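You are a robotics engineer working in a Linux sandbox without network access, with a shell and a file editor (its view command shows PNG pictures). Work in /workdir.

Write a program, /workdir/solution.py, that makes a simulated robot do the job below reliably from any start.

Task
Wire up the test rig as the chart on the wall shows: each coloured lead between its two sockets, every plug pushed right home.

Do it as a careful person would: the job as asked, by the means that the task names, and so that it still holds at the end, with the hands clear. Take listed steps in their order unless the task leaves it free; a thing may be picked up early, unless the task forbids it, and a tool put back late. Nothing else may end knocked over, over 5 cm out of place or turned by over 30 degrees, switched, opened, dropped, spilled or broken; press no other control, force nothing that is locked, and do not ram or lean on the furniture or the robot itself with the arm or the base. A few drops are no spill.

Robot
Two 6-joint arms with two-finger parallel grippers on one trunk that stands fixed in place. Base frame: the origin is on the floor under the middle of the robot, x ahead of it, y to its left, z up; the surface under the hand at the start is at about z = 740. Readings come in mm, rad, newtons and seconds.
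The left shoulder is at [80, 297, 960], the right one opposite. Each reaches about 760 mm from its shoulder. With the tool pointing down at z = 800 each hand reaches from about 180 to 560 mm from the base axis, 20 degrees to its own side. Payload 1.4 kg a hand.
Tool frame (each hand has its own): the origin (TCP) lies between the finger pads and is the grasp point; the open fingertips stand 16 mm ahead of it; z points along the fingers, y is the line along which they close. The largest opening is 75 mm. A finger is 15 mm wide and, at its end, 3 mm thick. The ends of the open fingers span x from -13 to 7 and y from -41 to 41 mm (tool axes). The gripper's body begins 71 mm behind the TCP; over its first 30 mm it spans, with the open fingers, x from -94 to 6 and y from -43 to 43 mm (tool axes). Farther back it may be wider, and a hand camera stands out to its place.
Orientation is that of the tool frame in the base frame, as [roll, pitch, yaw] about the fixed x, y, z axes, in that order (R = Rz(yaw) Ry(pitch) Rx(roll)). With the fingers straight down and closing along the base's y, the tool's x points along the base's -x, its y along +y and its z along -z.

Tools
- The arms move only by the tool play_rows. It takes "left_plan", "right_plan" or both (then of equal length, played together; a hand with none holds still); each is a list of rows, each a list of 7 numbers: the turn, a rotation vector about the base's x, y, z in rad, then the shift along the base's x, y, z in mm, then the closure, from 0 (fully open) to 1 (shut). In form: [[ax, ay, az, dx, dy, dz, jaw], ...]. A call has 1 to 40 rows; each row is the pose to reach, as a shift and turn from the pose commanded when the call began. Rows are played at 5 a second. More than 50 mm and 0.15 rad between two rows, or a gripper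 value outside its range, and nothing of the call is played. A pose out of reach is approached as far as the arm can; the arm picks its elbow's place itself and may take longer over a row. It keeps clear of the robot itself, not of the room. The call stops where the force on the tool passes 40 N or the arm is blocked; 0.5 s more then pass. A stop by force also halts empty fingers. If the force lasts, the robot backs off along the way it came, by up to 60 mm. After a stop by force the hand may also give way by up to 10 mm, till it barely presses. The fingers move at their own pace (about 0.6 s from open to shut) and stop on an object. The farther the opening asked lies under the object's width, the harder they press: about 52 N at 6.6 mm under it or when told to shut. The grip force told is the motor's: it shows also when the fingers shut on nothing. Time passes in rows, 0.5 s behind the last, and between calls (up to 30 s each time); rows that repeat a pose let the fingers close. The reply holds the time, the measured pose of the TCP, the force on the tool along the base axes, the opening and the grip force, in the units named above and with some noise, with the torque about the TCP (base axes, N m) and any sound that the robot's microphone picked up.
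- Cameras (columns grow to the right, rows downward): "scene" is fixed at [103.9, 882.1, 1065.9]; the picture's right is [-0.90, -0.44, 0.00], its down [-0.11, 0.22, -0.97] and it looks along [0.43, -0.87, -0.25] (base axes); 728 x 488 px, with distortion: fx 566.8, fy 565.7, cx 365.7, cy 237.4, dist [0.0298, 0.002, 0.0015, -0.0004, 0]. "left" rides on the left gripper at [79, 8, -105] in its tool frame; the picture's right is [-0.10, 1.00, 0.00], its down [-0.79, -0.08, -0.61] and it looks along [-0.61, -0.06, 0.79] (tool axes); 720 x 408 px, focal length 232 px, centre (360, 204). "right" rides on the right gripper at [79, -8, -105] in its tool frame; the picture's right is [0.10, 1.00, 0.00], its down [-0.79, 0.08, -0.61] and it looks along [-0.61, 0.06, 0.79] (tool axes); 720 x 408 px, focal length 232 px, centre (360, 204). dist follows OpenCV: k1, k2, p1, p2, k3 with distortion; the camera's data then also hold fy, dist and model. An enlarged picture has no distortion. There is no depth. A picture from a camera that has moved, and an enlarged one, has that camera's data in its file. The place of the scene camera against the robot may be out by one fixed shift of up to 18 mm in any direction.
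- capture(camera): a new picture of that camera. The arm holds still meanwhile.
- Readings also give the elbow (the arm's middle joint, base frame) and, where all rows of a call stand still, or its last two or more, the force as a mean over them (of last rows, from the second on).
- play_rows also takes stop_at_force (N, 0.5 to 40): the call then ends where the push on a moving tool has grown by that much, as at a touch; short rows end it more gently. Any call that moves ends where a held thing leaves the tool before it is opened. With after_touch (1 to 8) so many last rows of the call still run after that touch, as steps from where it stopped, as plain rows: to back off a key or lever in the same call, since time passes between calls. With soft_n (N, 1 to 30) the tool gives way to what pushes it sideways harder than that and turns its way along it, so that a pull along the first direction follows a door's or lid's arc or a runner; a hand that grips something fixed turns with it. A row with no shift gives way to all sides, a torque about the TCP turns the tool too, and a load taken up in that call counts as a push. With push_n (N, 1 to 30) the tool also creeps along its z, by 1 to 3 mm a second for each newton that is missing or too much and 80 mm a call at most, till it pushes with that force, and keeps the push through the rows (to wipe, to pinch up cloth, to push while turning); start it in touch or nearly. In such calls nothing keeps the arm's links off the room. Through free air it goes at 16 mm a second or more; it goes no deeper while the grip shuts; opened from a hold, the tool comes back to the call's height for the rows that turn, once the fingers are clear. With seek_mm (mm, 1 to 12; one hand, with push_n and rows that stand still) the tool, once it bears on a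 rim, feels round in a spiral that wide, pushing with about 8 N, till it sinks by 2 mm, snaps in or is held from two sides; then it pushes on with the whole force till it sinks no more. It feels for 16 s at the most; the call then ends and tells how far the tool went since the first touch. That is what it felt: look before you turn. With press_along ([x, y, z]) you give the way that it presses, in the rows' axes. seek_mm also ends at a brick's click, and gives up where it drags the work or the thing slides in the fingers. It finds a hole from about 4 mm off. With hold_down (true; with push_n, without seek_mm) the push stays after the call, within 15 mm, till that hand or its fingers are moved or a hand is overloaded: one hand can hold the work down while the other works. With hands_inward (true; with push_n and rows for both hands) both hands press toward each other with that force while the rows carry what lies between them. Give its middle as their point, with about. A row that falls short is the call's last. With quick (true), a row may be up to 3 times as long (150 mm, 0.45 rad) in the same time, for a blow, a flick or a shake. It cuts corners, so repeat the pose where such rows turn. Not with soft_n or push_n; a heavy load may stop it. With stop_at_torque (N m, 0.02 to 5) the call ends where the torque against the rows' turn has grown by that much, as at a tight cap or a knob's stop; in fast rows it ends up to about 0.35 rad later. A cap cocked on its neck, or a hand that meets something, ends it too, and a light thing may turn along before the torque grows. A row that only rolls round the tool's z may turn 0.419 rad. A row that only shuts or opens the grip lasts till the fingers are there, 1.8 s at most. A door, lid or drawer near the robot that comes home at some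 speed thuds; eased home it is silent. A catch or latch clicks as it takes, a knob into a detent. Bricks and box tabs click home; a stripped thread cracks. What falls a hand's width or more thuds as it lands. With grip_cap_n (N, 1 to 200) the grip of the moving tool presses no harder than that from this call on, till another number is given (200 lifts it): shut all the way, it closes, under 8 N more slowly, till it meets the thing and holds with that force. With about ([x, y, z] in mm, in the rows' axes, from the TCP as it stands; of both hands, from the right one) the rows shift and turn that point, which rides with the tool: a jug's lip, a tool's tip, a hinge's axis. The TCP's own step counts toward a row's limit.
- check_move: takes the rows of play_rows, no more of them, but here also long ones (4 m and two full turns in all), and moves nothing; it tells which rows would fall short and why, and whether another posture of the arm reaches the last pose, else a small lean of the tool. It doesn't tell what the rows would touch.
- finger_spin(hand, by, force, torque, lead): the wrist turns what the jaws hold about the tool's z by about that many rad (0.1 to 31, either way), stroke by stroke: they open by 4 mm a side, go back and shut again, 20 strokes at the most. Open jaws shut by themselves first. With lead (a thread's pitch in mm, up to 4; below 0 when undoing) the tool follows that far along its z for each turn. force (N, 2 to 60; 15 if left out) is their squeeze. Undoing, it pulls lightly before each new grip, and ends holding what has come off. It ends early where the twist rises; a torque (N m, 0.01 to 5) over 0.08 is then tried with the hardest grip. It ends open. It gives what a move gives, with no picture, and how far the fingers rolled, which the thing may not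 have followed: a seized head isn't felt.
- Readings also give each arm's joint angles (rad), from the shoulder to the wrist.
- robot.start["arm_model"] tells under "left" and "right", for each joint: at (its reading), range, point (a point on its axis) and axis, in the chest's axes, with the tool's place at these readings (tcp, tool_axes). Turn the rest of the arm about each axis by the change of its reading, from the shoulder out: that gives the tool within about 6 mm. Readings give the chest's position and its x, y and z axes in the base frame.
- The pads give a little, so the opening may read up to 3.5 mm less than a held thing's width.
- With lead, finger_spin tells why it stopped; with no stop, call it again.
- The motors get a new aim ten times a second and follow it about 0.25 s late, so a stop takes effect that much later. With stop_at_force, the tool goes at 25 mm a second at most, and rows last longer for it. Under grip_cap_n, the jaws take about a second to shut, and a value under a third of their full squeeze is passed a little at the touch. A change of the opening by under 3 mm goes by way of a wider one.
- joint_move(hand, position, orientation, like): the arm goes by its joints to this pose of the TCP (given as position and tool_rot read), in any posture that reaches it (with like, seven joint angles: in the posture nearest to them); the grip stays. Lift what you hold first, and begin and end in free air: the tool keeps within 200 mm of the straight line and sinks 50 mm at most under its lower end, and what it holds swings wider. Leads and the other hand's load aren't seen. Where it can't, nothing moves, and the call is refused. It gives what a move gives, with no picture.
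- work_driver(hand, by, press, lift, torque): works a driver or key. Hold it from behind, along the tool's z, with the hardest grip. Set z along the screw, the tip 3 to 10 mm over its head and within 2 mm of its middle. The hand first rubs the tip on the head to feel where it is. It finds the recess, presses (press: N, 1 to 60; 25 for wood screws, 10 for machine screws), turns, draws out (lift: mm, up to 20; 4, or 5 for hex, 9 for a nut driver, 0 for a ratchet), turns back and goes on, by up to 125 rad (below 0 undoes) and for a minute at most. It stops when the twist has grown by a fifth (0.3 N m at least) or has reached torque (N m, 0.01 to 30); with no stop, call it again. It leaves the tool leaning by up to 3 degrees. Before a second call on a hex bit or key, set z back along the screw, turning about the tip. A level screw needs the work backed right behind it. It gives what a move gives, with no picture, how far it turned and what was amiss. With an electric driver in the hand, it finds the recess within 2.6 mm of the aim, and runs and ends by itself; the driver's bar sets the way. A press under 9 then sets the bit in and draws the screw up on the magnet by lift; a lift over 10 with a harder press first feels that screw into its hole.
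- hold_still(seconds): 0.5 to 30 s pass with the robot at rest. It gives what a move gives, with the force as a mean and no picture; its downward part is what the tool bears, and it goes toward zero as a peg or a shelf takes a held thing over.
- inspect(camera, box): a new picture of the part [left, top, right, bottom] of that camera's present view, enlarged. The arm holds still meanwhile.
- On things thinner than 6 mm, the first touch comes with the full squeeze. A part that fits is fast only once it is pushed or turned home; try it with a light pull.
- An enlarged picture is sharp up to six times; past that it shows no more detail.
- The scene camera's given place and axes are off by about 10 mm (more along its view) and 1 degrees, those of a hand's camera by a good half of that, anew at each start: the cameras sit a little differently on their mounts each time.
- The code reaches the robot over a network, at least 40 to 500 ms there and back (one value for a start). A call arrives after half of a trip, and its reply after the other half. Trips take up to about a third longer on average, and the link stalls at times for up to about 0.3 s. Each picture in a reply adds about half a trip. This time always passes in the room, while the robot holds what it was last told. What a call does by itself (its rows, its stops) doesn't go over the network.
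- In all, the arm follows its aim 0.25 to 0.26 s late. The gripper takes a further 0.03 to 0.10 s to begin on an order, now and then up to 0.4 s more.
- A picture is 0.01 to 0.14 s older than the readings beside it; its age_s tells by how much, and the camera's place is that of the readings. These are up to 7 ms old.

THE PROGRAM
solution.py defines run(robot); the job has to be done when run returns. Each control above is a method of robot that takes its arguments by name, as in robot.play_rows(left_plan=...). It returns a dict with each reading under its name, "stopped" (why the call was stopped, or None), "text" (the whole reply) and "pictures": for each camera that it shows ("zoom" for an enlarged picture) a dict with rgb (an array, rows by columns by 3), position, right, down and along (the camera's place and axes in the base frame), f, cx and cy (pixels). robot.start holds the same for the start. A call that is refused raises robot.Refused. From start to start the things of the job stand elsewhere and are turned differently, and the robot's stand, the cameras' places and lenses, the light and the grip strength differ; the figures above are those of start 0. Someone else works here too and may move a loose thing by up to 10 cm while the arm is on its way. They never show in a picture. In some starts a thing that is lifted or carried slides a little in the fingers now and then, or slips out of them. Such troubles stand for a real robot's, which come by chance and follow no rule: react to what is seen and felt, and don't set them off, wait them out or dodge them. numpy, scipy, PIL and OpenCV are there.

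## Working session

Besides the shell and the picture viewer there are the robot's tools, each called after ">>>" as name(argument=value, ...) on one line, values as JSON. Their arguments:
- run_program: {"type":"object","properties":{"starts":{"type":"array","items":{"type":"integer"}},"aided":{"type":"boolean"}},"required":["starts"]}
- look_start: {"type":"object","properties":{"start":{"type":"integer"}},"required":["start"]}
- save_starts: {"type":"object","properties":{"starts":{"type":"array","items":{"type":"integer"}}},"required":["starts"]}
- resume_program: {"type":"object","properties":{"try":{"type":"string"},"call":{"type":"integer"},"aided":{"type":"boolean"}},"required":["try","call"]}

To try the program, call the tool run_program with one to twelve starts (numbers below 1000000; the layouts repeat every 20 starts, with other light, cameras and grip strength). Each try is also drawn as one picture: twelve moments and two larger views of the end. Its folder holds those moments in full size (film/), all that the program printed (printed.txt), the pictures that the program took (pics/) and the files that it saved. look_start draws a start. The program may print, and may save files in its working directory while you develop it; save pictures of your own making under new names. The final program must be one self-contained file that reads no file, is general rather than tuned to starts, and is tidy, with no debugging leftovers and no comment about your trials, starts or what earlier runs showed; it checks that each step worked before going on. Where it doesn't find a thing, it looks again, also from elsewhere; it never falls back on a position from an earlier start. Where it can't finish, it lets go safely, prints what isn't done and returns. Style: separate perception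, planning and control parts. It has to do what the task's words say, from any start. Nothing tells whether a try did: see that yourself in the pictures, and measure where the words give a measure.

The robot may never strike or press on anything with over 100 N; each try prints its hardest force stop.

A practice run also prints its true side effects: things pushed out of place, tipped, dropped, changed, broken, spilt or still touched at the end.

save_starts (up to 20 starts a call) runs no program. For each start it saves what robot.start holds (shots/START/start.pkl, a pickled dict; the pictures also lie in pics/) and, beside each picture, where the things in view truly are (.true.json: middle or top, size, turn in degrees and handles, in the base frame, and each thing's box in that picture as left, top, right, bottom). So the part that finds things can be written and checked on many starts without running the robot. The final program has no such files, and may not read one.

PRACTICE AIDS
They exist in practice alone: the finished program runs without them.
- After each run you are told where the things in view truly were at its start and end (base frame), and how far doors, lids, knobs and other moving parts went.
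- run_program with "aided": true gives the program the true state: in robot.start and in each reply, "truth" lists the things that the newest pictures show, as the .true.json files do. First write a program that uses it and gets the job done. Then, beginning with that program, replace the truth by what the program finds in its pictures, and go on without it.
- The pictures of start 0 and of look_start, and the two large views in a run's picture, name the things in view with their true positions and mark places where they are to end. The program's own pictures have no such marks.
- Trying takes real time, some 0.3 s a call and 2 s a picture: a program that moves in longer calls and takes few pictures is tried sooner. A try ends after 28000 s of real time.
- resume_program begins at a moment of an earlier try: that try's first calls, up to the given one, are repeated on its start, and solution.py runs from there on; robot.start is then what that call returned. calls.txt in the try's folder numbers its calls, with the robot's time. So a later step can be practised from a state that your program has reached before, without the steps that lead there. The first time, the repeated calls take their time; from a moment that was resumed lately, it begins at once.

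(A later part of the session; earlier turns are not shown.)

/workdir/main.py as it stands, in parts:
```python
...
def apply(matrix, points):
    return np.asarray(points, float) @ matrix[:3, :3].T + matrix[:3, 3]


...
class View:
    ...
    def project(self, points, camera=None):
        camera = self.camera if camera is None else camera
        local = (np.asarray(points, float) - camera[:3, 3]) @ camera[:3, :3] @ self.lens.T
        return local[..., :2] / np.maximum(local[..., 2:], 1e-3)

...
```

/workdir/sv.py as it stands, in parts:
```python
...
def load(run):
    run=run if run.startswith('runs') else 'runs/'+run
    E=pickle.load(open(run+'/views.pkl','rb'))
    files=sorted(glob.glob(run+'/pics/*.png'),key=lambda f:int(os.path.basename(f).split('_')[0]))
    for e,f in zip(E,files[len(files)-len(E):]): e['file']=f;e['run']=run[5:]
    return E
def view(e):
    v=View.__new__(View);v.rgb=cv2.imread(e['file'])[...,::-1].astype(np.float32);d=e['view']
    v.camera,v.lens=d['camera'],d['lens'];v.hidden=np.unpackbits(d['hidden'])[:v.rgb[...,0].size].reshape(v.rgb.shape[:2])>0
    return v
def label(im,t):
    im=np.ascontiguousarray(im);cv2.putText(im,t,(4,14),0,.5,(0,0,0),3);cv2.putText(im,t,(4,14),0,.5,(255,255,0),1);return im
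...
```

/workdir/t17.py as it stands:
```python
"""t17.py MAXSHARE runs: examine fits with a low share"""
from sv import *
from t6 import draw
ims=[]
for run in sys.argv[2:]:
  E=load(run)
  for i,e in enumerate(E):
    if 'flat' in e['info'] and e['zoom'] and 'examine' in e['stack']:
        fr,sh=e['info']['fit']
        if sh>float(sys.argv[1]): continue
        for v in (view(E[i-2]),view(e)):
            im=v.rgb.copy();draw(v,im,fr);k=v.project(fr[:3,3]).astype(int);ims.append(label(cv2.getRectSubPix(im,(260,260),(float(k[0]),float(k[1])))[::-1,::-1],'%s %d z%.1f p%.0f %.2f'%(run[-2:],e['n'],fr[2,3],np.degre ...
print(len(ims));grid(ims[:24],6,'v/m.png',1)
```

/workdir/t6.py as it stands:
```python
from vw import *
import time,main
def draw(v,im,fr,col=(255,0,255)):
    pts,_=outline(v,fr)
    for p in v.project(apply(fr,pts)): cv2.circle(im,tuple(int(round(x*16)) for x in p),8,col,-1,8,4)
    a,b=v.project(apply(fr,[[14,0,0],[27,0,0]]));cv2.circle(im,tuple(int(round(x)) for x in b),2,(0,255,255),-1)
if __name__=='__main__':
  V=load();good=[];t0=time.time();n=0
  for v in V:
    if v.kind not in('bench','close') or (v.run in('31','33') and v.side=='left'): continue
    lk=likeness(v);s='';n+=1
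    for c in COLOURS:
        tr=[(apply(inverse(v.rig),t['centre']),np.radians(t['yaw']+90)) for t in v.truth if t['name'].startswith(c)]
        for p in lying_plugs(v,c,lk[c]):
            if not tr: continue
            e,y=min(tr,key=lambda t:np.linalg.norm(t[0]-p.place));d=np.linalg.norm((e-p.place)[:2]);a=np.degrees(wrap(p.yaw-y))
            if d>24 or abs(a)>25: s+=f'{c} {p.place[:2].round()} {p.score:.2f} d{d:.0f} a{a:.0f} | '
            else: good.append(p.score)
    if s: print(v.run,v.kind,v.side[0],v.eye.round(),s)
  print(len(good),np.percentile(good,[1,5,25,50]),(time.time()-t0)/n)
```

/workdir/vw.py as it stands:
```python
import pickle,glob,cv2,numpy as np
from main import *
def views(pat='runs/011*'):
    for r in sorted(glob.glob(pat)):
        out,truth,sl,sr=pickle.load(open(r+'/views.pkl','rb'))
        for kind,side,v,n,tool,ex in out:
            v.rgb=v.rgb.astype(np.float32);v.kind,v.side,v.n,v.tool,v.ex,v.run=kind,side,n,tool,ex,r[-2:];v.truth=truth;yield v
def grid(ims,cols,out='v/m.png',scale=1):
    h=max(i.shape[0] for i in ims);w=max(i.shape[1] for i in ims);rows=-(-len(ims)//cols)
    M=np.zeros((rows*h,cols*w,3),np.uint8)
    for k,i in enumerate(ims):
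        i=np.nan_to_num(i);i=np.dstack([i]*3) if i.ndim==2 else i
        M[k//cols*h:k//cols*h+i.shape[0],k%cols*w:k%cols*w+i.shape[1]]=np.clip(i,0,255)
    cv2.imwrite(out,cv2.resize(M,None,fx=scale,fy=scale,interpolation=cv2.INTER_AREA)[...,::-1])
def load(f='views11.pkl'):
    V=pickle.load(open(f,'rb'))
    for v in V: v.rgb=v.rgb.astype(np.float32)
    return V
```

View /workdir/v/m.png

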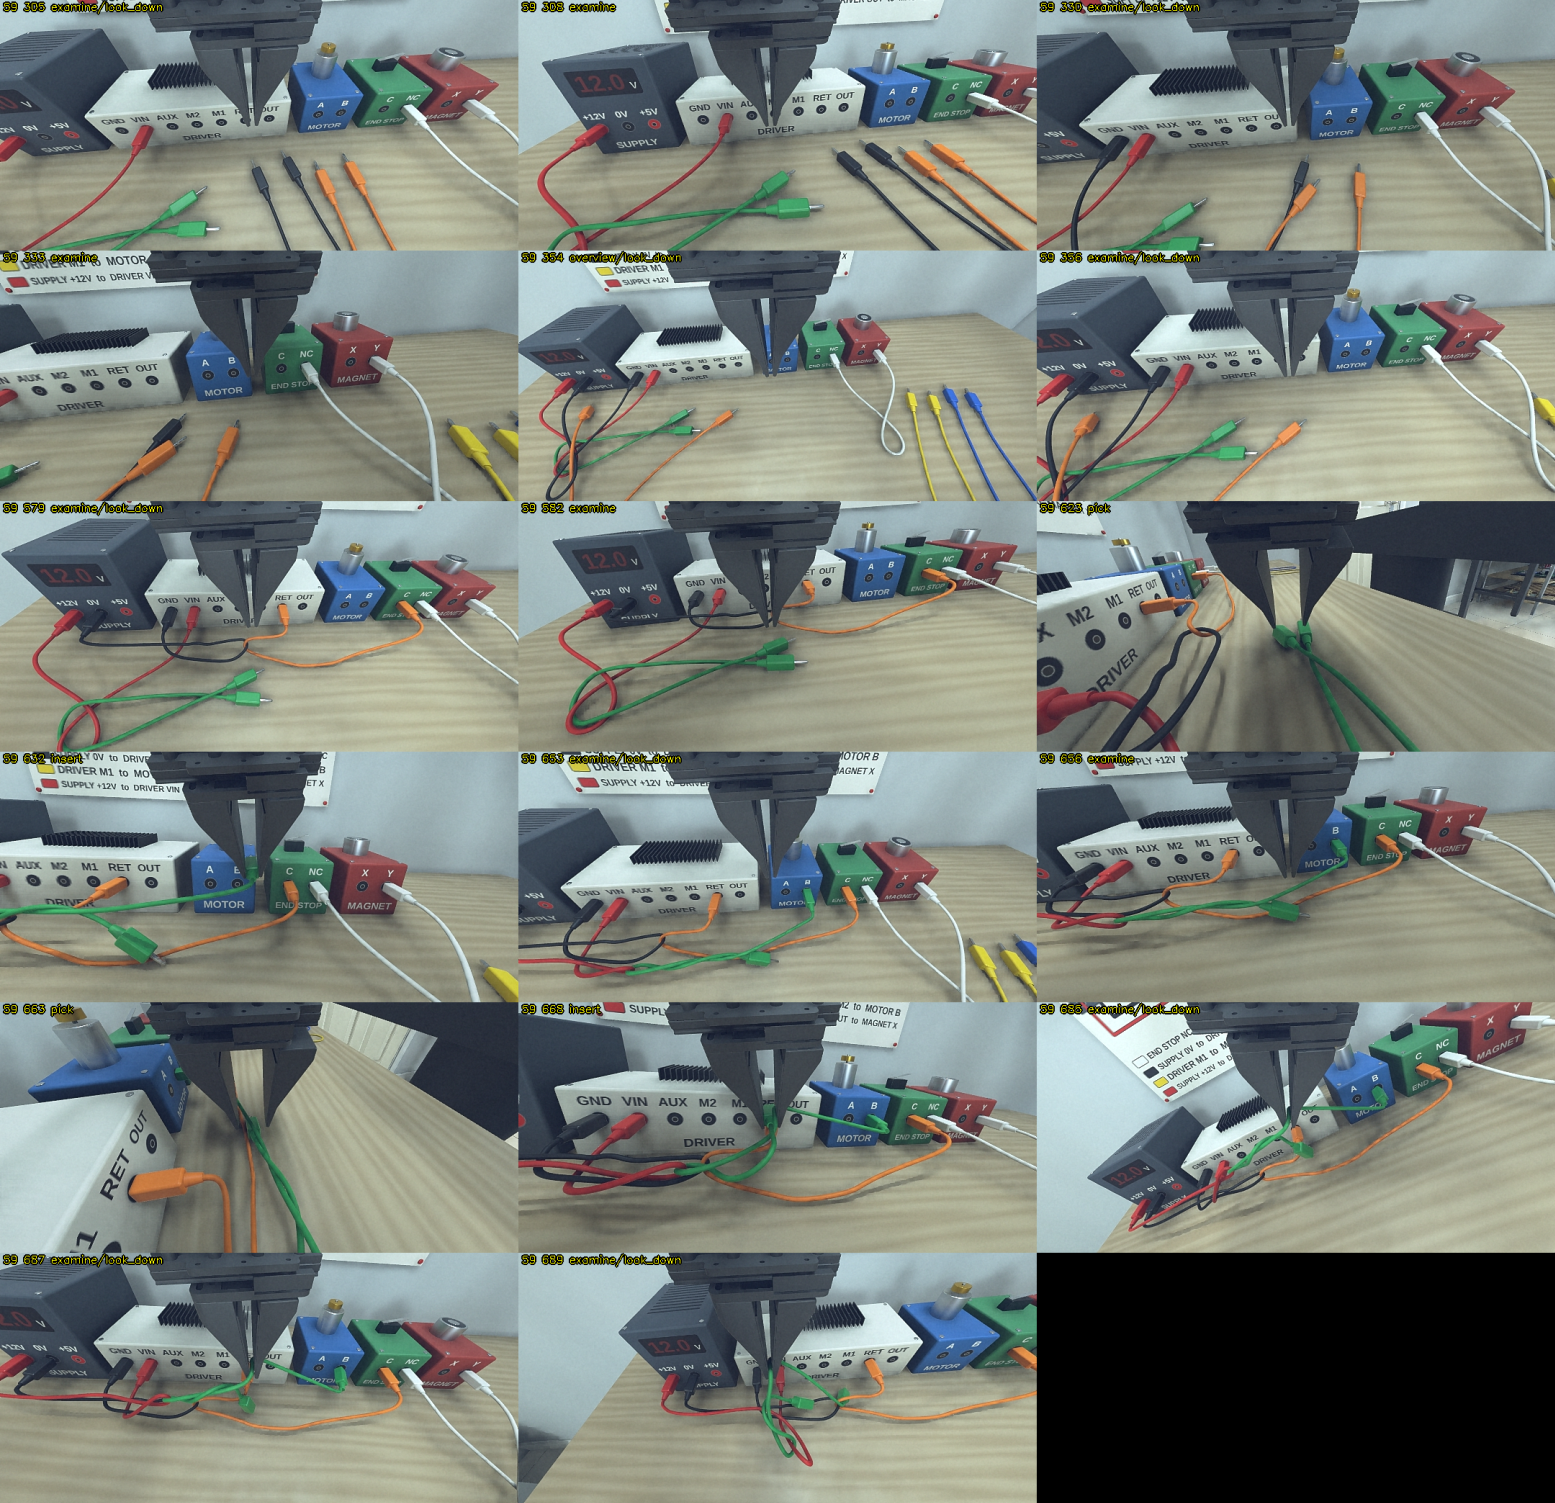

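```bash
cd /workdir && python3 - <<'E'
import pickle,cv2,numpy as np
from vw import grid
from sv import label
ims=[]
for k in range(20):
    s=pickle.load(open(f'shots/{k}/start.pkl','rb'));p=s['pictures']['scene']
    import json,glob
    t=json.load(open(glob.glob(f'shots/{k}/**/*scene*.true.json',recursive=True)[0]))
    x,y=np.meshgrid(np.arange(560,140,-2.),np.arange(540,-460,-2.),indexing='ij')
    P=np.stack([x,y,x*0+743],-1)-p['position'];z=P@p['along']
    u=P@p['right']/z*p['f']+p['cx'];v=P@p['down']/z*p['f']+p['cy']
    ims.append(label(cv2.remap(np.float32(p['rgb']),np.float32(u),np.float32(v),cv2.INTER_CUBIC),str(k)))
grid(ims,3,'v/m.png',1)
E
```

```text
(no output)
```

View /workdir/v/m.png

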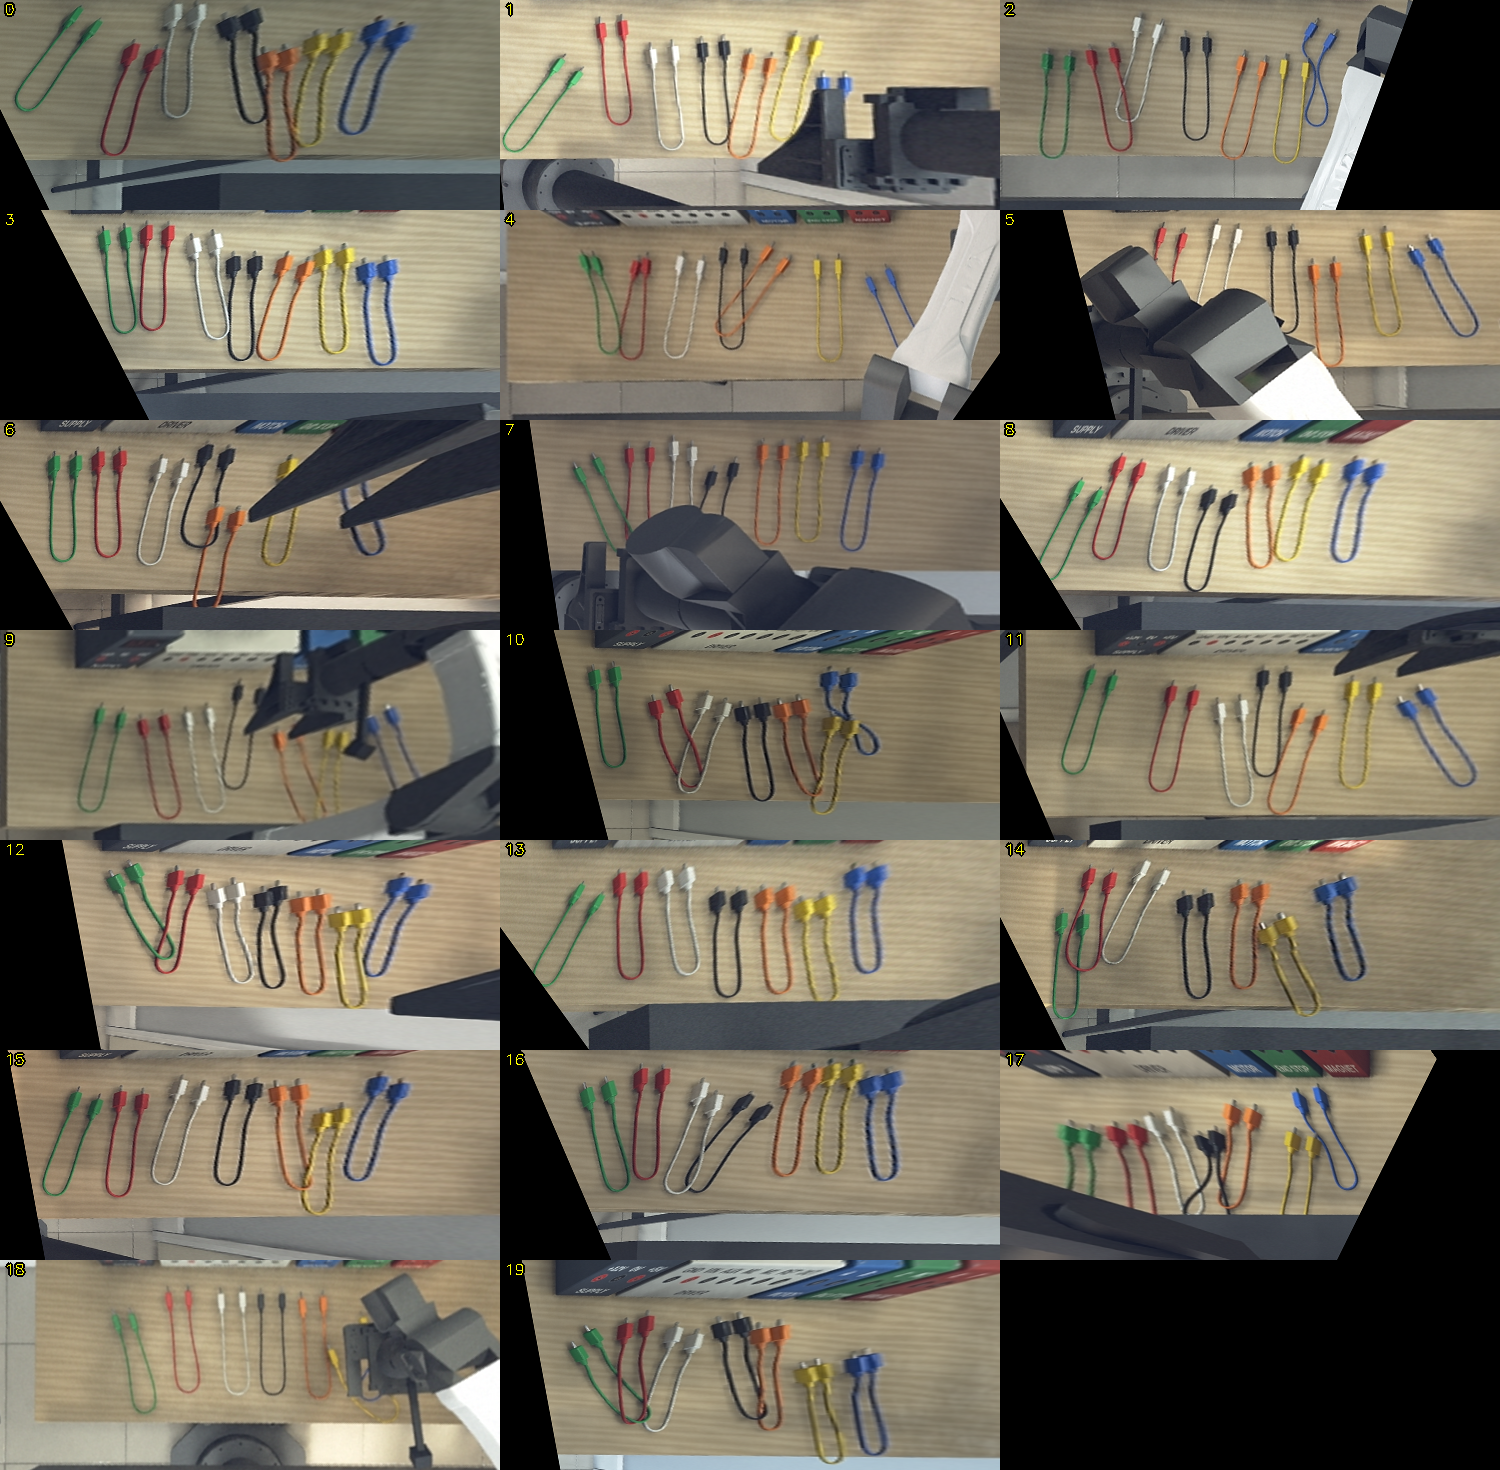

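```bash
cd /workdir && python3 t17.py 1.1 020_start57 >/dev/null; python3 - <<'E'
from sv import *
from t6 import draw
ims=[]
E=load('020_start57')
for i,e in enumerate(E):
    if 'flat' in e['info'] and e['zoom'] and 'examine' in e['stack'] and (170<e['n']<440 or 610<e['n']<700):
        fr,sh=e['info']['fit'];v=view(E[i-2])
        im=v.rgb.copy();draw(v,im,fr);k=v.project(apply(fr,(-14,0,0))).astype(int);ims.append(label(cv2.getRectSubPix(im,(300,300),(float(k[0]),float(k[1])))[::-1,::-1],'%d %.0f %.0f z%.1f %.2f'%(e['n'],*fr[:3,3],sh)))
grid(ims,5,'v/m.png',1)
E
for d in runs/020_*; do echo ${d#runs/020_} $(grep PLAN $d/trace.txt | head -1 | cut -d' ' -f4- | sed "s/{'gre':.*//"); done
```

```text
start53 13.8 {'yellow': -435, 'blue': -510}white {'green': 5}red black orange green yellow blue
start54 12.7 {'green': 275}red black {'yellow': -120, 'blue': -435}white {'orange': -240}yellow orange green blue
start55 13.8 {'green': 275}red black {'yellow': -115, 'blue': -435}white {'orange': -240}yellow orange green blue
start56 13.6 {'yellow': -435, 'blue': -510}white {'green': 15}red black orange green yellow blue
start57 13.7 {'yellow': -435, 'blue': -510}white {'green': 0}red black orange green yellow blue
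start58 11.9 {'yellow': -445, 'blue': -520}white {'green': 15}red black orange green yellow blue
start59 13.3 {'yellow': -435, 'blue': -510}white {'green': 10}red black orange green yellow blue
start60 15.7 {'green': 275}red black {'yellow': -435}orange blue white green yellow
start62 14.2 {'yellow': -435, 'blue': -510}white {'green': 10}red black orange green yellow blue
start66 15.5 {'green': 275}red black {'yellow': -435}orange blue white green yellow
start68 13.6 {'green': 275}red black {'yellow': -105, 'blue': -435}white {'orange': -240}yellow orange green blue
start71 13.6 {'yellow': -435, 'blue': -510}white {'green': 5}red black orange green yellow blue
```

View /workdir/v/m.png

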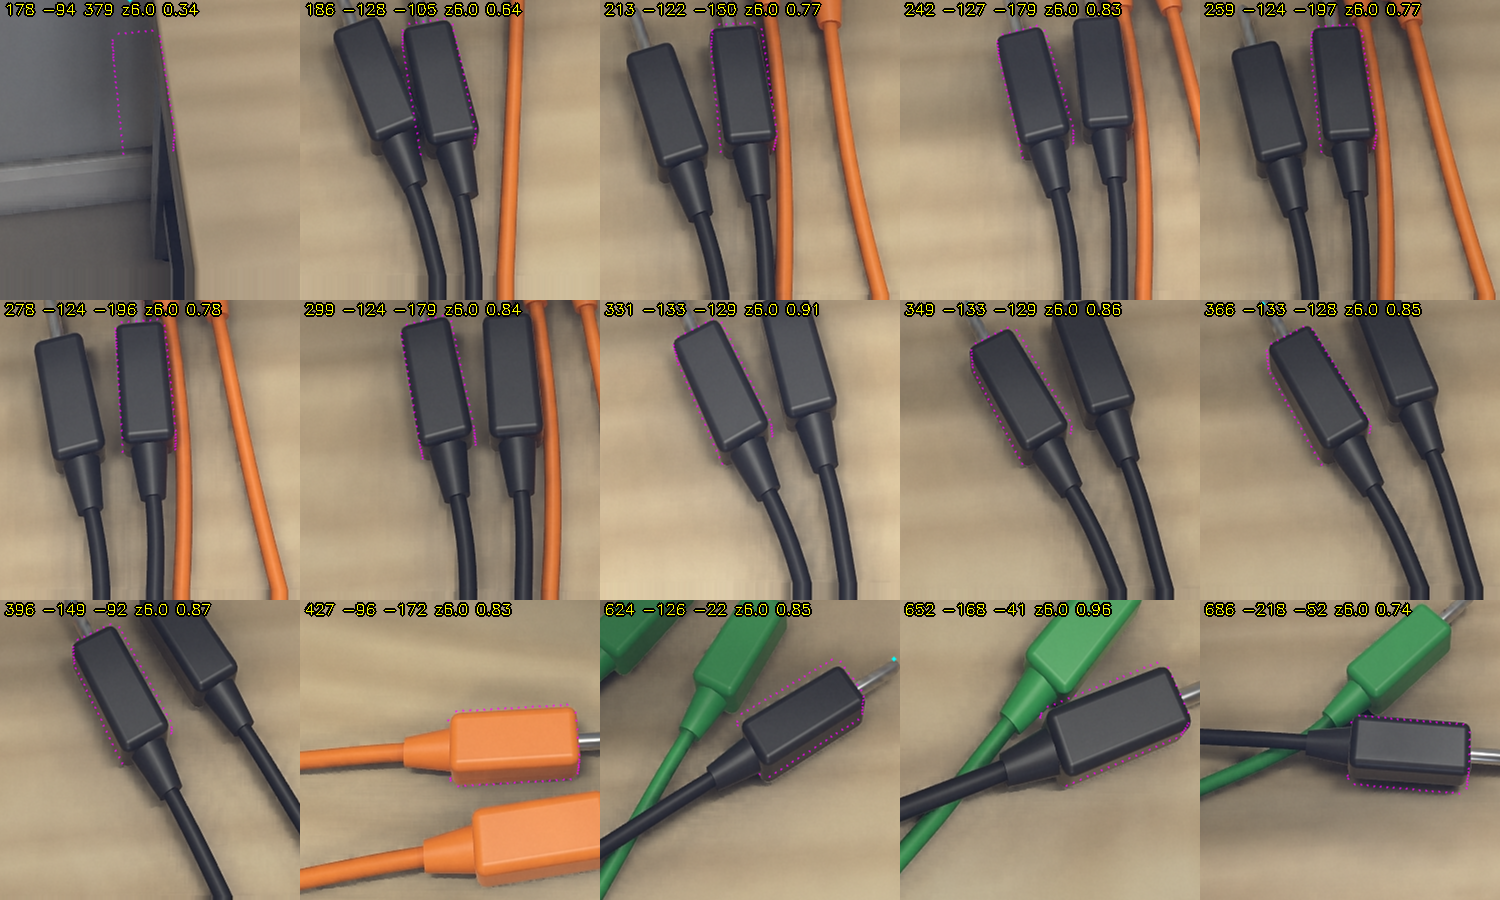

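```bash
cd /workdir && ls && wc -l src/*.py && cat build.sh stub.py && cat src/a_*.py src/b_*.py
```

```text
__pycache__
an1.py
an10.py
an11.py
an2.py
an3.py
an4.py
an5.py
an6.py
an7.py
an8.py
an9.py
bak
build.sh
data.py
dev.py
devlib.py
ed.py
exp.py
fit1.py
kin.py
lay.py
main.py
mkviews.py
mont.py
mv.py
pics
poses.pkl
rp.py
runs
shots
show.py
solution.py
src
start0
stat.sh
stub.py
sv.py
t1.py
t10.py
t11.py
t12.py
t13.py
t14.py
t15.py
t16.py
t17.py
t18.py
t19.py
t2.py
t3.py
t4.py
t5.py
t6.py
t7.py
t8.py
t9.py
tr.sh
v
views11.pkl
vw.py
   89 src/a_base.py
  263 src/b_rig.py
  170 src/c_hand.py
  212 src/d_plugs.py
  155 src/e_held.py
   58 src/f_chart.py
  257 src/g_plan.py
  214 src/h_arm.py
   74 src/k_job.py
  405 src/m_job.py
 1897 total
#!/bin/sh
cd /workdir; cat src/[a-z]_*.py > main.py
import sys; sys.path.insert(0,'/workdir')
import dev
def run(robot): dev.go(robot)
"""Wire up the test rig as the chart on the wall shows.

Lengths are in mm. Unless a name says otherwise, places are in the rig frame: its origin lies on
the bench under the driver's middle socket, x points into the boxes, y to the left and z up.
"""
import copy
import itertools
from dataclasses import dataclass

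import cv2
import numpy as np
from scipy import ndimage
from scipy.optimize import least_squares
from scipy.spatial.transform import Rotation

# ----------------------------------------------------------------------------------------------
# The shapes of things
# ----------------------------------------------------------------------------------------------

# name: (middle y, width, top z, sockets from left to right)
BOXES = {
    "SUPPLY": (190.0, 102.0, 127.0, ("+12V", "0V", "+5V")),
    "DRIVER": (0.0, 248.0, 71.0, ("GND", "VIN", "AUX", "M2", "M1", "RET", "OUT")),
    "MOTOR": (-180.0, 75.0, 71.0, ("A", "B")),
    "END STOP": (-274.0, 75.0, 71.0, ("C", "NC")),
    "MAGNET": (-368.0, 75.0, 71.0, ("X", "Y")),
}
SOCKET_PITCH, SOCKET_HEIGHT, RING_RADIUS = 32.0, 42.0, 7.0
SOCKET_NAMES = [f"{box} {label}" for box, spec in BOXES.items() for label in spec[3]]
SOCKETS = np.array([[0.0, middle + SOCKET_PITCH * ((len(labels) - 1) / 2 - i), SOCKET_HEIGHT]
                    for middle, _, _, labels in BOXES.values() for i in range(len(labels))])
EDGE_DEPTH = 1.0                                 # the rounded edges lie this far behind the rings
FOOT = 2.0                                       # the boxes stand this far above the bench
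BENCH_Z = 740.0                                  # in the base frame
X, Y, Z = np.eye(3)


class Trouble(Exception):
    """A step did not work."""


# ----------------------------------------------------------------------------------------------
# Geometry
# ----------------------------------------------------------------------------------------------

def pose(rotation=np.eye(3), position=(0, 0, 0)):
    matrix = np.eye(4)
    matrix[:3, :3], matrix[:3, 3] = rotation, position
    return matrix


def turn(vector):
    return cv2.Rodrigues(np.asarray(vector, float))[0]


def turn_vector(rotation):
    return Rotation.from_matrix(rotation).as_rotvec()


def inverse(matrix):
    return pose(matrix[:3, :3].T, -matrix[:3, :3].T @ matrix[:3, 3])


def apply(matrix, points):
    return np.asarray(points, float) @ matrix[:3, :3].T + matrix[:3, 3]


def nudged(matrix, step):
    """The pose shifted by step[:3] and turned about its own origin by step[3:]."""
    return pose(turn(step[3:]) @ matrix[:3, :3], matrix[:3, 3] + step[:3])


def shifted(matrix, shift):
    return pose(matrix[:3, :3], matrix[:3, 3] + shift)


def difference(goal, start):
    """The step for which nudged(start, step) is goal."""
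    return np.r_[goal[:3, 3] - start[:3, 3], turn_vector(goal[:3, :3] @ start[:3, :3].T)]


def unit(vector):
    return vector / np.maximum(np.linalg.norm(vector, axis=-1, keepdims=True), 1e-9)


def wrap(angle):
    return (angle + np.pi) % (2 * np.pi) - np.pi


# ----------------------------------------------------------------------------------------------
# Perception: pictures and the rig
# ----------------------------------------------------------------------------------------------

@dataclass
class Sheet:
    """A flat grid of sample points: rows run along `down`, columns along `across`."""
    origin: np.ndarray
    down: np.ndarray
    across: np.ndarray
    shape: tuple

    def point(self, row, column):
        return self.origin + np.multiply.outer(row, self.down) + np.multiply.outer(column, self.across)

    def cell(self, points):
        offset = np.asarray(points) - self.origin
        return np.stack([offset @ axis / (axis @ axis) for axis in (self.down, self.across)], -1)


def front_sheet(left, right, top, bottom, step, x=0.0):
    """Part of an upright plane, as seen from the robot."""
    shape = round((top - bottom) / step) + 1, round((left - right) / step) + 1
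    return Sheet(np.array([x, left, top]), -step * Z, -step * Y, shape)


class View:
    """A picture together with the pose of its camera."""

    def __init__(self, picture, camera):
        self.rgb = np.asarray(picture["rgb"], np.float32)
        self.lens = np.array([[picture["f"], 0, picture["cx"] - 0.5],
                              [0, picture["f"], picture["cy"] - 0.5], [0, 0, 1]])
        self.camera = camera
        self.hidden = np.zeros(self.rgb.shape[:2], bool)

    @property
    def eye(self):
        return self.camera[:3, 3]

    def project(self, points, camera=None):
        camera = self.camera if camera is None else camera
        local = (np.asarray(points, float) - camera[:3, 3]) @ camera[:3, :3] @ self.lens.T
        return local[..., :2] / np.maximum(local[..., 2:], 1e-3)

    def ray(self, pixels):
        pixels = np.asarray(pixels, float)
        flat = (pixels - self.lens[:2, 2]) / self.lens[0, 0]
        return np.concatenate([flat, np.ones_like(flat[..., :1])], -1) @ self.camera[:3, :3].T

    def hit(self, pixels, axis, level):
        """Where the pixels' rays meet the plane on which that coordinate has that level."""
        ray = self.ray(pixels)
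        return self.eye + ray * ((level - self.eye[axis]) / ray[..., axis])[..., None]

    def sample(self, pixels, image=None):
        """The colours at these pixels; NaN where the picture does not show them."""
        image = self.rgb if image is None else image
        spots = np.clip(pixels, -9, 9999).astype(np.float32).reshape(-1, pixels.shape[-2], 2)
        values = cv2.remap(image, spots, None, cv2.INTER_LINEAR, borderMode=cv2.BORDER_REPLICATE)
        blind = cv2.remap(self.hidden.astype(np.uint8), spots, None, cv2.INTER_NEAREST, borderValue=1)
        values[blind > 0] = np.nan
        return values.reshape(pixels.shape[:-1] + image.shape[2:])

    def flatten(self, sheet):
        """The picture as it lies on a sheet."""
        return self.sample(self.project(sheet.point(*np.indices(sheet.shape))))


def peak(scores):
    """The place of the highest score, finer than a cell, and that score."""
    place = np.array(np.unravel_index(np.argmax(scores), scores.shape))
    best, fine = scores[tuple(place)], place.astype(float)
    for axis, step in enumerate(np.eye(scores.ndim, dtype=int)):
        if not 0 < place[axis] < scores.shape[axis] - 1:
            return fine, -1.0
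        before, after = scores[tuple(place - step)], scores[tuple(place + step)]
        fine[axis] += 0.5 * (before - after) / min(before + after - 2 * best, -1e-9)
    return fine, float(best)


@dataclass
class Marks:
    """Known points and where a picture shows them. Each counts along its `ways` (pixel axes)."""
    points: np.ndarray
    pixels: np.ndarray
    ways: np.ndarray

    @classmethod
    def spots(cls, points, pixels, spread):
        points, pixels = np.reshape(points, (-1, 3)), np.reshape(pixels, (-1, 2))
        return cls(points.repeat(2, 0), pixels.repeat(2, 0), np.tile(np.eye(2), (len(points), 1)) / spread)

    def __add__(self, other):
        return Marks(*(np.concatenate(pair) for pair in zip(vars(self).values(), vars(other).values())))

    def misses(self, view, camera=None):
        return ((view.project(self.points, camera) - self.pixels) * self.ways).sum(1)


def robust(misses):
    """Misses rescaled so that far-off ones count little in a least-squares fit."""
    return np.sign(misses) * np.sqrt(4 * np.log1p(misses ** 2 / 4))


def fit_camera(view, marks, expected, shift_spread, turn_spread):
    """Move the view's camera so that the marks fit, while it stays near the expected pose."""
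    spread = np.repeat([shift_spread, turn_spread], 3)

    def misses(step):
        return np.r_[robust(marks.misses(view, nudged(expected, step * spread))), step]

    found = least_squares(misses, difference(view.camera, expected) / spread, method="lm", max_nfev=200)
    view.camera = nudged(expected, found.x * spread)


def find_socket_row(view):
    """Find the row of sockets in a picture whose camera pose is known only in the base frame.

    Returns the marks of the sockets seen, or None.
    """
    light = np.log(view.rgb.max(2) + 15)
    dark = cv2.GaussianBlur(light, (0, 0), 5.5) - cv2.GaussianBlur(light, (0, 0), 2.8)
    rows, columns = np.nonzero((dark == cv2.dilate(dark, np.ones((7, 7)))) & (dark > 0.03) & ~view.hidden)
    blobs = np.c_[columns, rows].astype(float)
    level = view.hit(blobs, 0, 540.0)[:, 2] - BENCH_Z
    blobs = blobs[(view.ray(blobs)[:, 0] > 0) & (level > -80) & (level < 150)]
    if len(blobs) < 8:
        return None
    empty = np.ones(light.shape, np.uint8)
    empty[blobs[:, 1].astype(int), blobs[:, 0].astype(int)] = 0
    nearness = np.exp(-cv2.distanceTransform(empty, cv2.DIST_L2, 5) ** 2 / 12)
    smooth = np.log(cv2.GaussianBlur(view.rgb, (0, 0), 1.5) + 10)
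    leading = [np.clip(smooth[..., c] - np.delete(smooth, c, 2).max(2), -0.2, 0.2) * 10 for c in (2, 1, 0)]
    places = np.r_[SOCKETS[:, 1], [BOXES[box][0] for box in ("MOTOR", "END STOP", "MAGNET")]]
    first, second = (blobs[i.ravel()] for i in np.indices((len(blobs),) * 2))
    gap = first - second
    likely = (gap[:, 0] > 100) & (np.abs(gap[:, 1]) < 0.45 * gap[:, 0])
    first, second = first[likely], second[likely]
    if not len(first):
        return None
    best, found = 0.0, None
    for (i, j), depth_ratio in itertools.product([(3, 14), (5, 15), (6, 13), (9, 14), (3, 10)],
                                                 np.linspace(-0.4, 0.4, 17)):
        share = (places - places[j]) / (places[i] - places[j])
        share = share * (1 + depth_ratio) / (1 + depth_ratio * share)
        pixels = second[:, None] + share[:, None] * (first - second)[:, None]
        u, v = (np.clip(np.rint(pixels[..., k]).astype(int), 0, light.shape[1 - k] - 1) for k in (0, 1))
        score = nearness[v[:, :16], u[:, :16]].sum(1) + sum(leading[k][v[:, 16 + k], u[:, 16 + k]] for k in range(3))
        if score.max() > best:
            best, found = score.max(), pixels[score.argmax(), :16]
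    if best < 10:
        return None
    distance = np.linalg.norm(found[:, None] - blobs, axis=2)
    seen = distance.min(1) < 4
    return Marks.spots(SOCKETS[seen], blobs[distance.argmin(1)[seen]], 1.0)


def ring_marks(view, reach=4.0, step=0.25):
    """The middles of the sockets' rings."""
    size = round((RING_RADIUS + 2) / step)
    radius = np.hypot(*(np.indices((2 * size + 1,) * 2) - size)) * step
    outside = (radius > RING_RADIUS) * (radius < RING_RADIUS + 2)
    inside = (radius < RING_RADIUS) * (radius > RING_RADIUS - 2)
    kernel = (outside / outside.sum() - inside / inside.sum()).astype(np.float32)
    half = size * step + reach
    points, pixels = [], []
    for socket in SOCKETS:
        sheet = front_sheet(socket[1] + half, socket[1] - half, socket[2] + half, socket[2] - half, step)
        patch = view.flatten(sheet)
        if np.isnan(patch).any():
            continue
        contrast = np.linalg.norm([cv2.matchTemplate(patch[..., c].copy(), kernel, cv2.TM_CCORR) for c in range(3)],
                                  axis=0)
        place, score = peak(contrast)
        if score > 0.15 * patch.mean():
            points.append(socket)
            pixels.append(view.project(sheet.point(*(place + size))))
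    return Marks.spots(points, pixels, 0.15 * np.sqrt(view.lens[0, 0] / 232))


def edge_marks(view, reach=3.0, step=0.25):
    """Points on the outlines of the boxes' fronts."""
    points, normals = [], []
    for middle, width, height, _ in BOXES.values():
        for side in (-1, 1):
            for z in np.arange(10, height - 5, 9):
                points.append([EDGE_DEPTH, middle + side * width / 2, z])
                normals.append(Y)
        for y in np.arange(8, width - 5, 15):
            points += [[EDGE_DEPTH, middle - width / 2 + y, z] for z in (FOOT, height)]
            normals += [Z, Z]
    points, normals = np.array(points, float), np.array(normals)
    offsets = np.arange(-reach, reach + step, step)
    along = np.cross(normals, X)
    profiles = sum(view.sample(view.project((points + shift * along)[:, None] + offsets[:, None] * normals[:, None]))
                   for shift in (-2, -1, 0, 1, 2))
    slopes = np.linalg.norm(ndimage.gaussian_filter1d(np.log(profiles / 5 + 20), 2, axis=1, order=1), axis=2)
    keep, found = [], []
    for i, slope in enumerate(slopes):
        if np.isfinite(slope).all():
            place, score = peak(slope)
            if score > 0.01:
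                keep.append(i)
                found.append(points[i] + normals[i] * (place[0] * step - reach))
    points, found = points[keep], np.reshape(found, (-1, 3))
    tangent = unit(view.project(points + along[keep]) - view.project(points))
    return Marks(points, view.project(found), tangent[:, ::-1] * [1, -1] / (0.8 * view.lens[0, 0] / 232))


class Panel:
    """The print on the boxes' fronts, remembered in order to find the rig in later pictures."""

    STEP = 0.5

    def __init__(self):
        self.patches = {}                        # (y, z) -> (pixels per mm, half width, half height, picture)

    @staticmethod
    def places():
        """(y, z, half width, half height) of the rings and labels."""
        for _, y, z in SOCKETS:
            yield y, z, 9.0, 9.0
            yield y, z + 17.0, 13.0, 7.5
        for middle, _, _, _ in BOXES.values():
            for shift in (-14.0, 14.0):
                yield middle + shift, 15.0, 14.0, 7.5

    @staticmethod
    def grey(patch):
        return patch @ np.float32([0.3, 0.5, 0.2])

    def learn(self, view):
        """Keep each patch from the picture that shows it best."""
        for y, z, wide, high in self.places():
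            patch = view.flatten(front_sheet(y + wide, y - wide, z + high, z - high, self.STEP))
            detail = np.linalg.norm(np.diff(view.project([[0, y, z], [0, y, z + 1]]), axis=0))
            if np.isfinite(patch).all() and detail > self.patches.get((y, z), (0,))[0]:
                self.patches[y, z] = detail, wide, high, self.grey(patch)

    def marks(self, view, reach):
        """Where the picture shows the patches, searched for within reach of where they should be."""
        points, pixels = [], []
        for (y, z), (learnt, wide, high, patch) in self.patches.items():
            sheet = front_sheet(y + wide + reach, y - wide - reach, z + high + reach, z - high - reach, self.STEP)
            middle = view.project([[0, y, z], [0, y, z + 1]])
            detail = np.linalg.norm(middle[1] - middle[0])
            if np.isnan(view.sample(middle)).any() or not 0.3 < detail < 30:
                continue
            seen = self.grey(view.flatten(sheet))
            blind = np.isnan(seen)
            seen[blind] = np.nanmean(seen)
            soft = 0.3 / self.STEP
            seen = cv2.GaussianBlur(seen, (0, 0), np.hypot(soft, 0.7 / learnt / self.STEP))
            known = cv2.GaussianBlur(patch, (0, 0), np.hypot(soft, 0.7 / detail / self.STEP))
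            place, score = peak(cv2.matchTemplate(seen, known, cv2.TM_CCOEFF_NORMED))
            row, column = np.rint(place).astype(int)
            if score > 0.85 and blind[row:row + patch.shape[0], column:column + patch.shape[1]].mean() < 0.03:
                points.append([0, y, z])
                pixels.append(view.project(sheet.point(*(place + (np.array(patch.shape) - 1) / 2))))
        return Marks.spots(points, pixels, 0.25 * np.sqrt(view.lens[0, 0] / 232))
```

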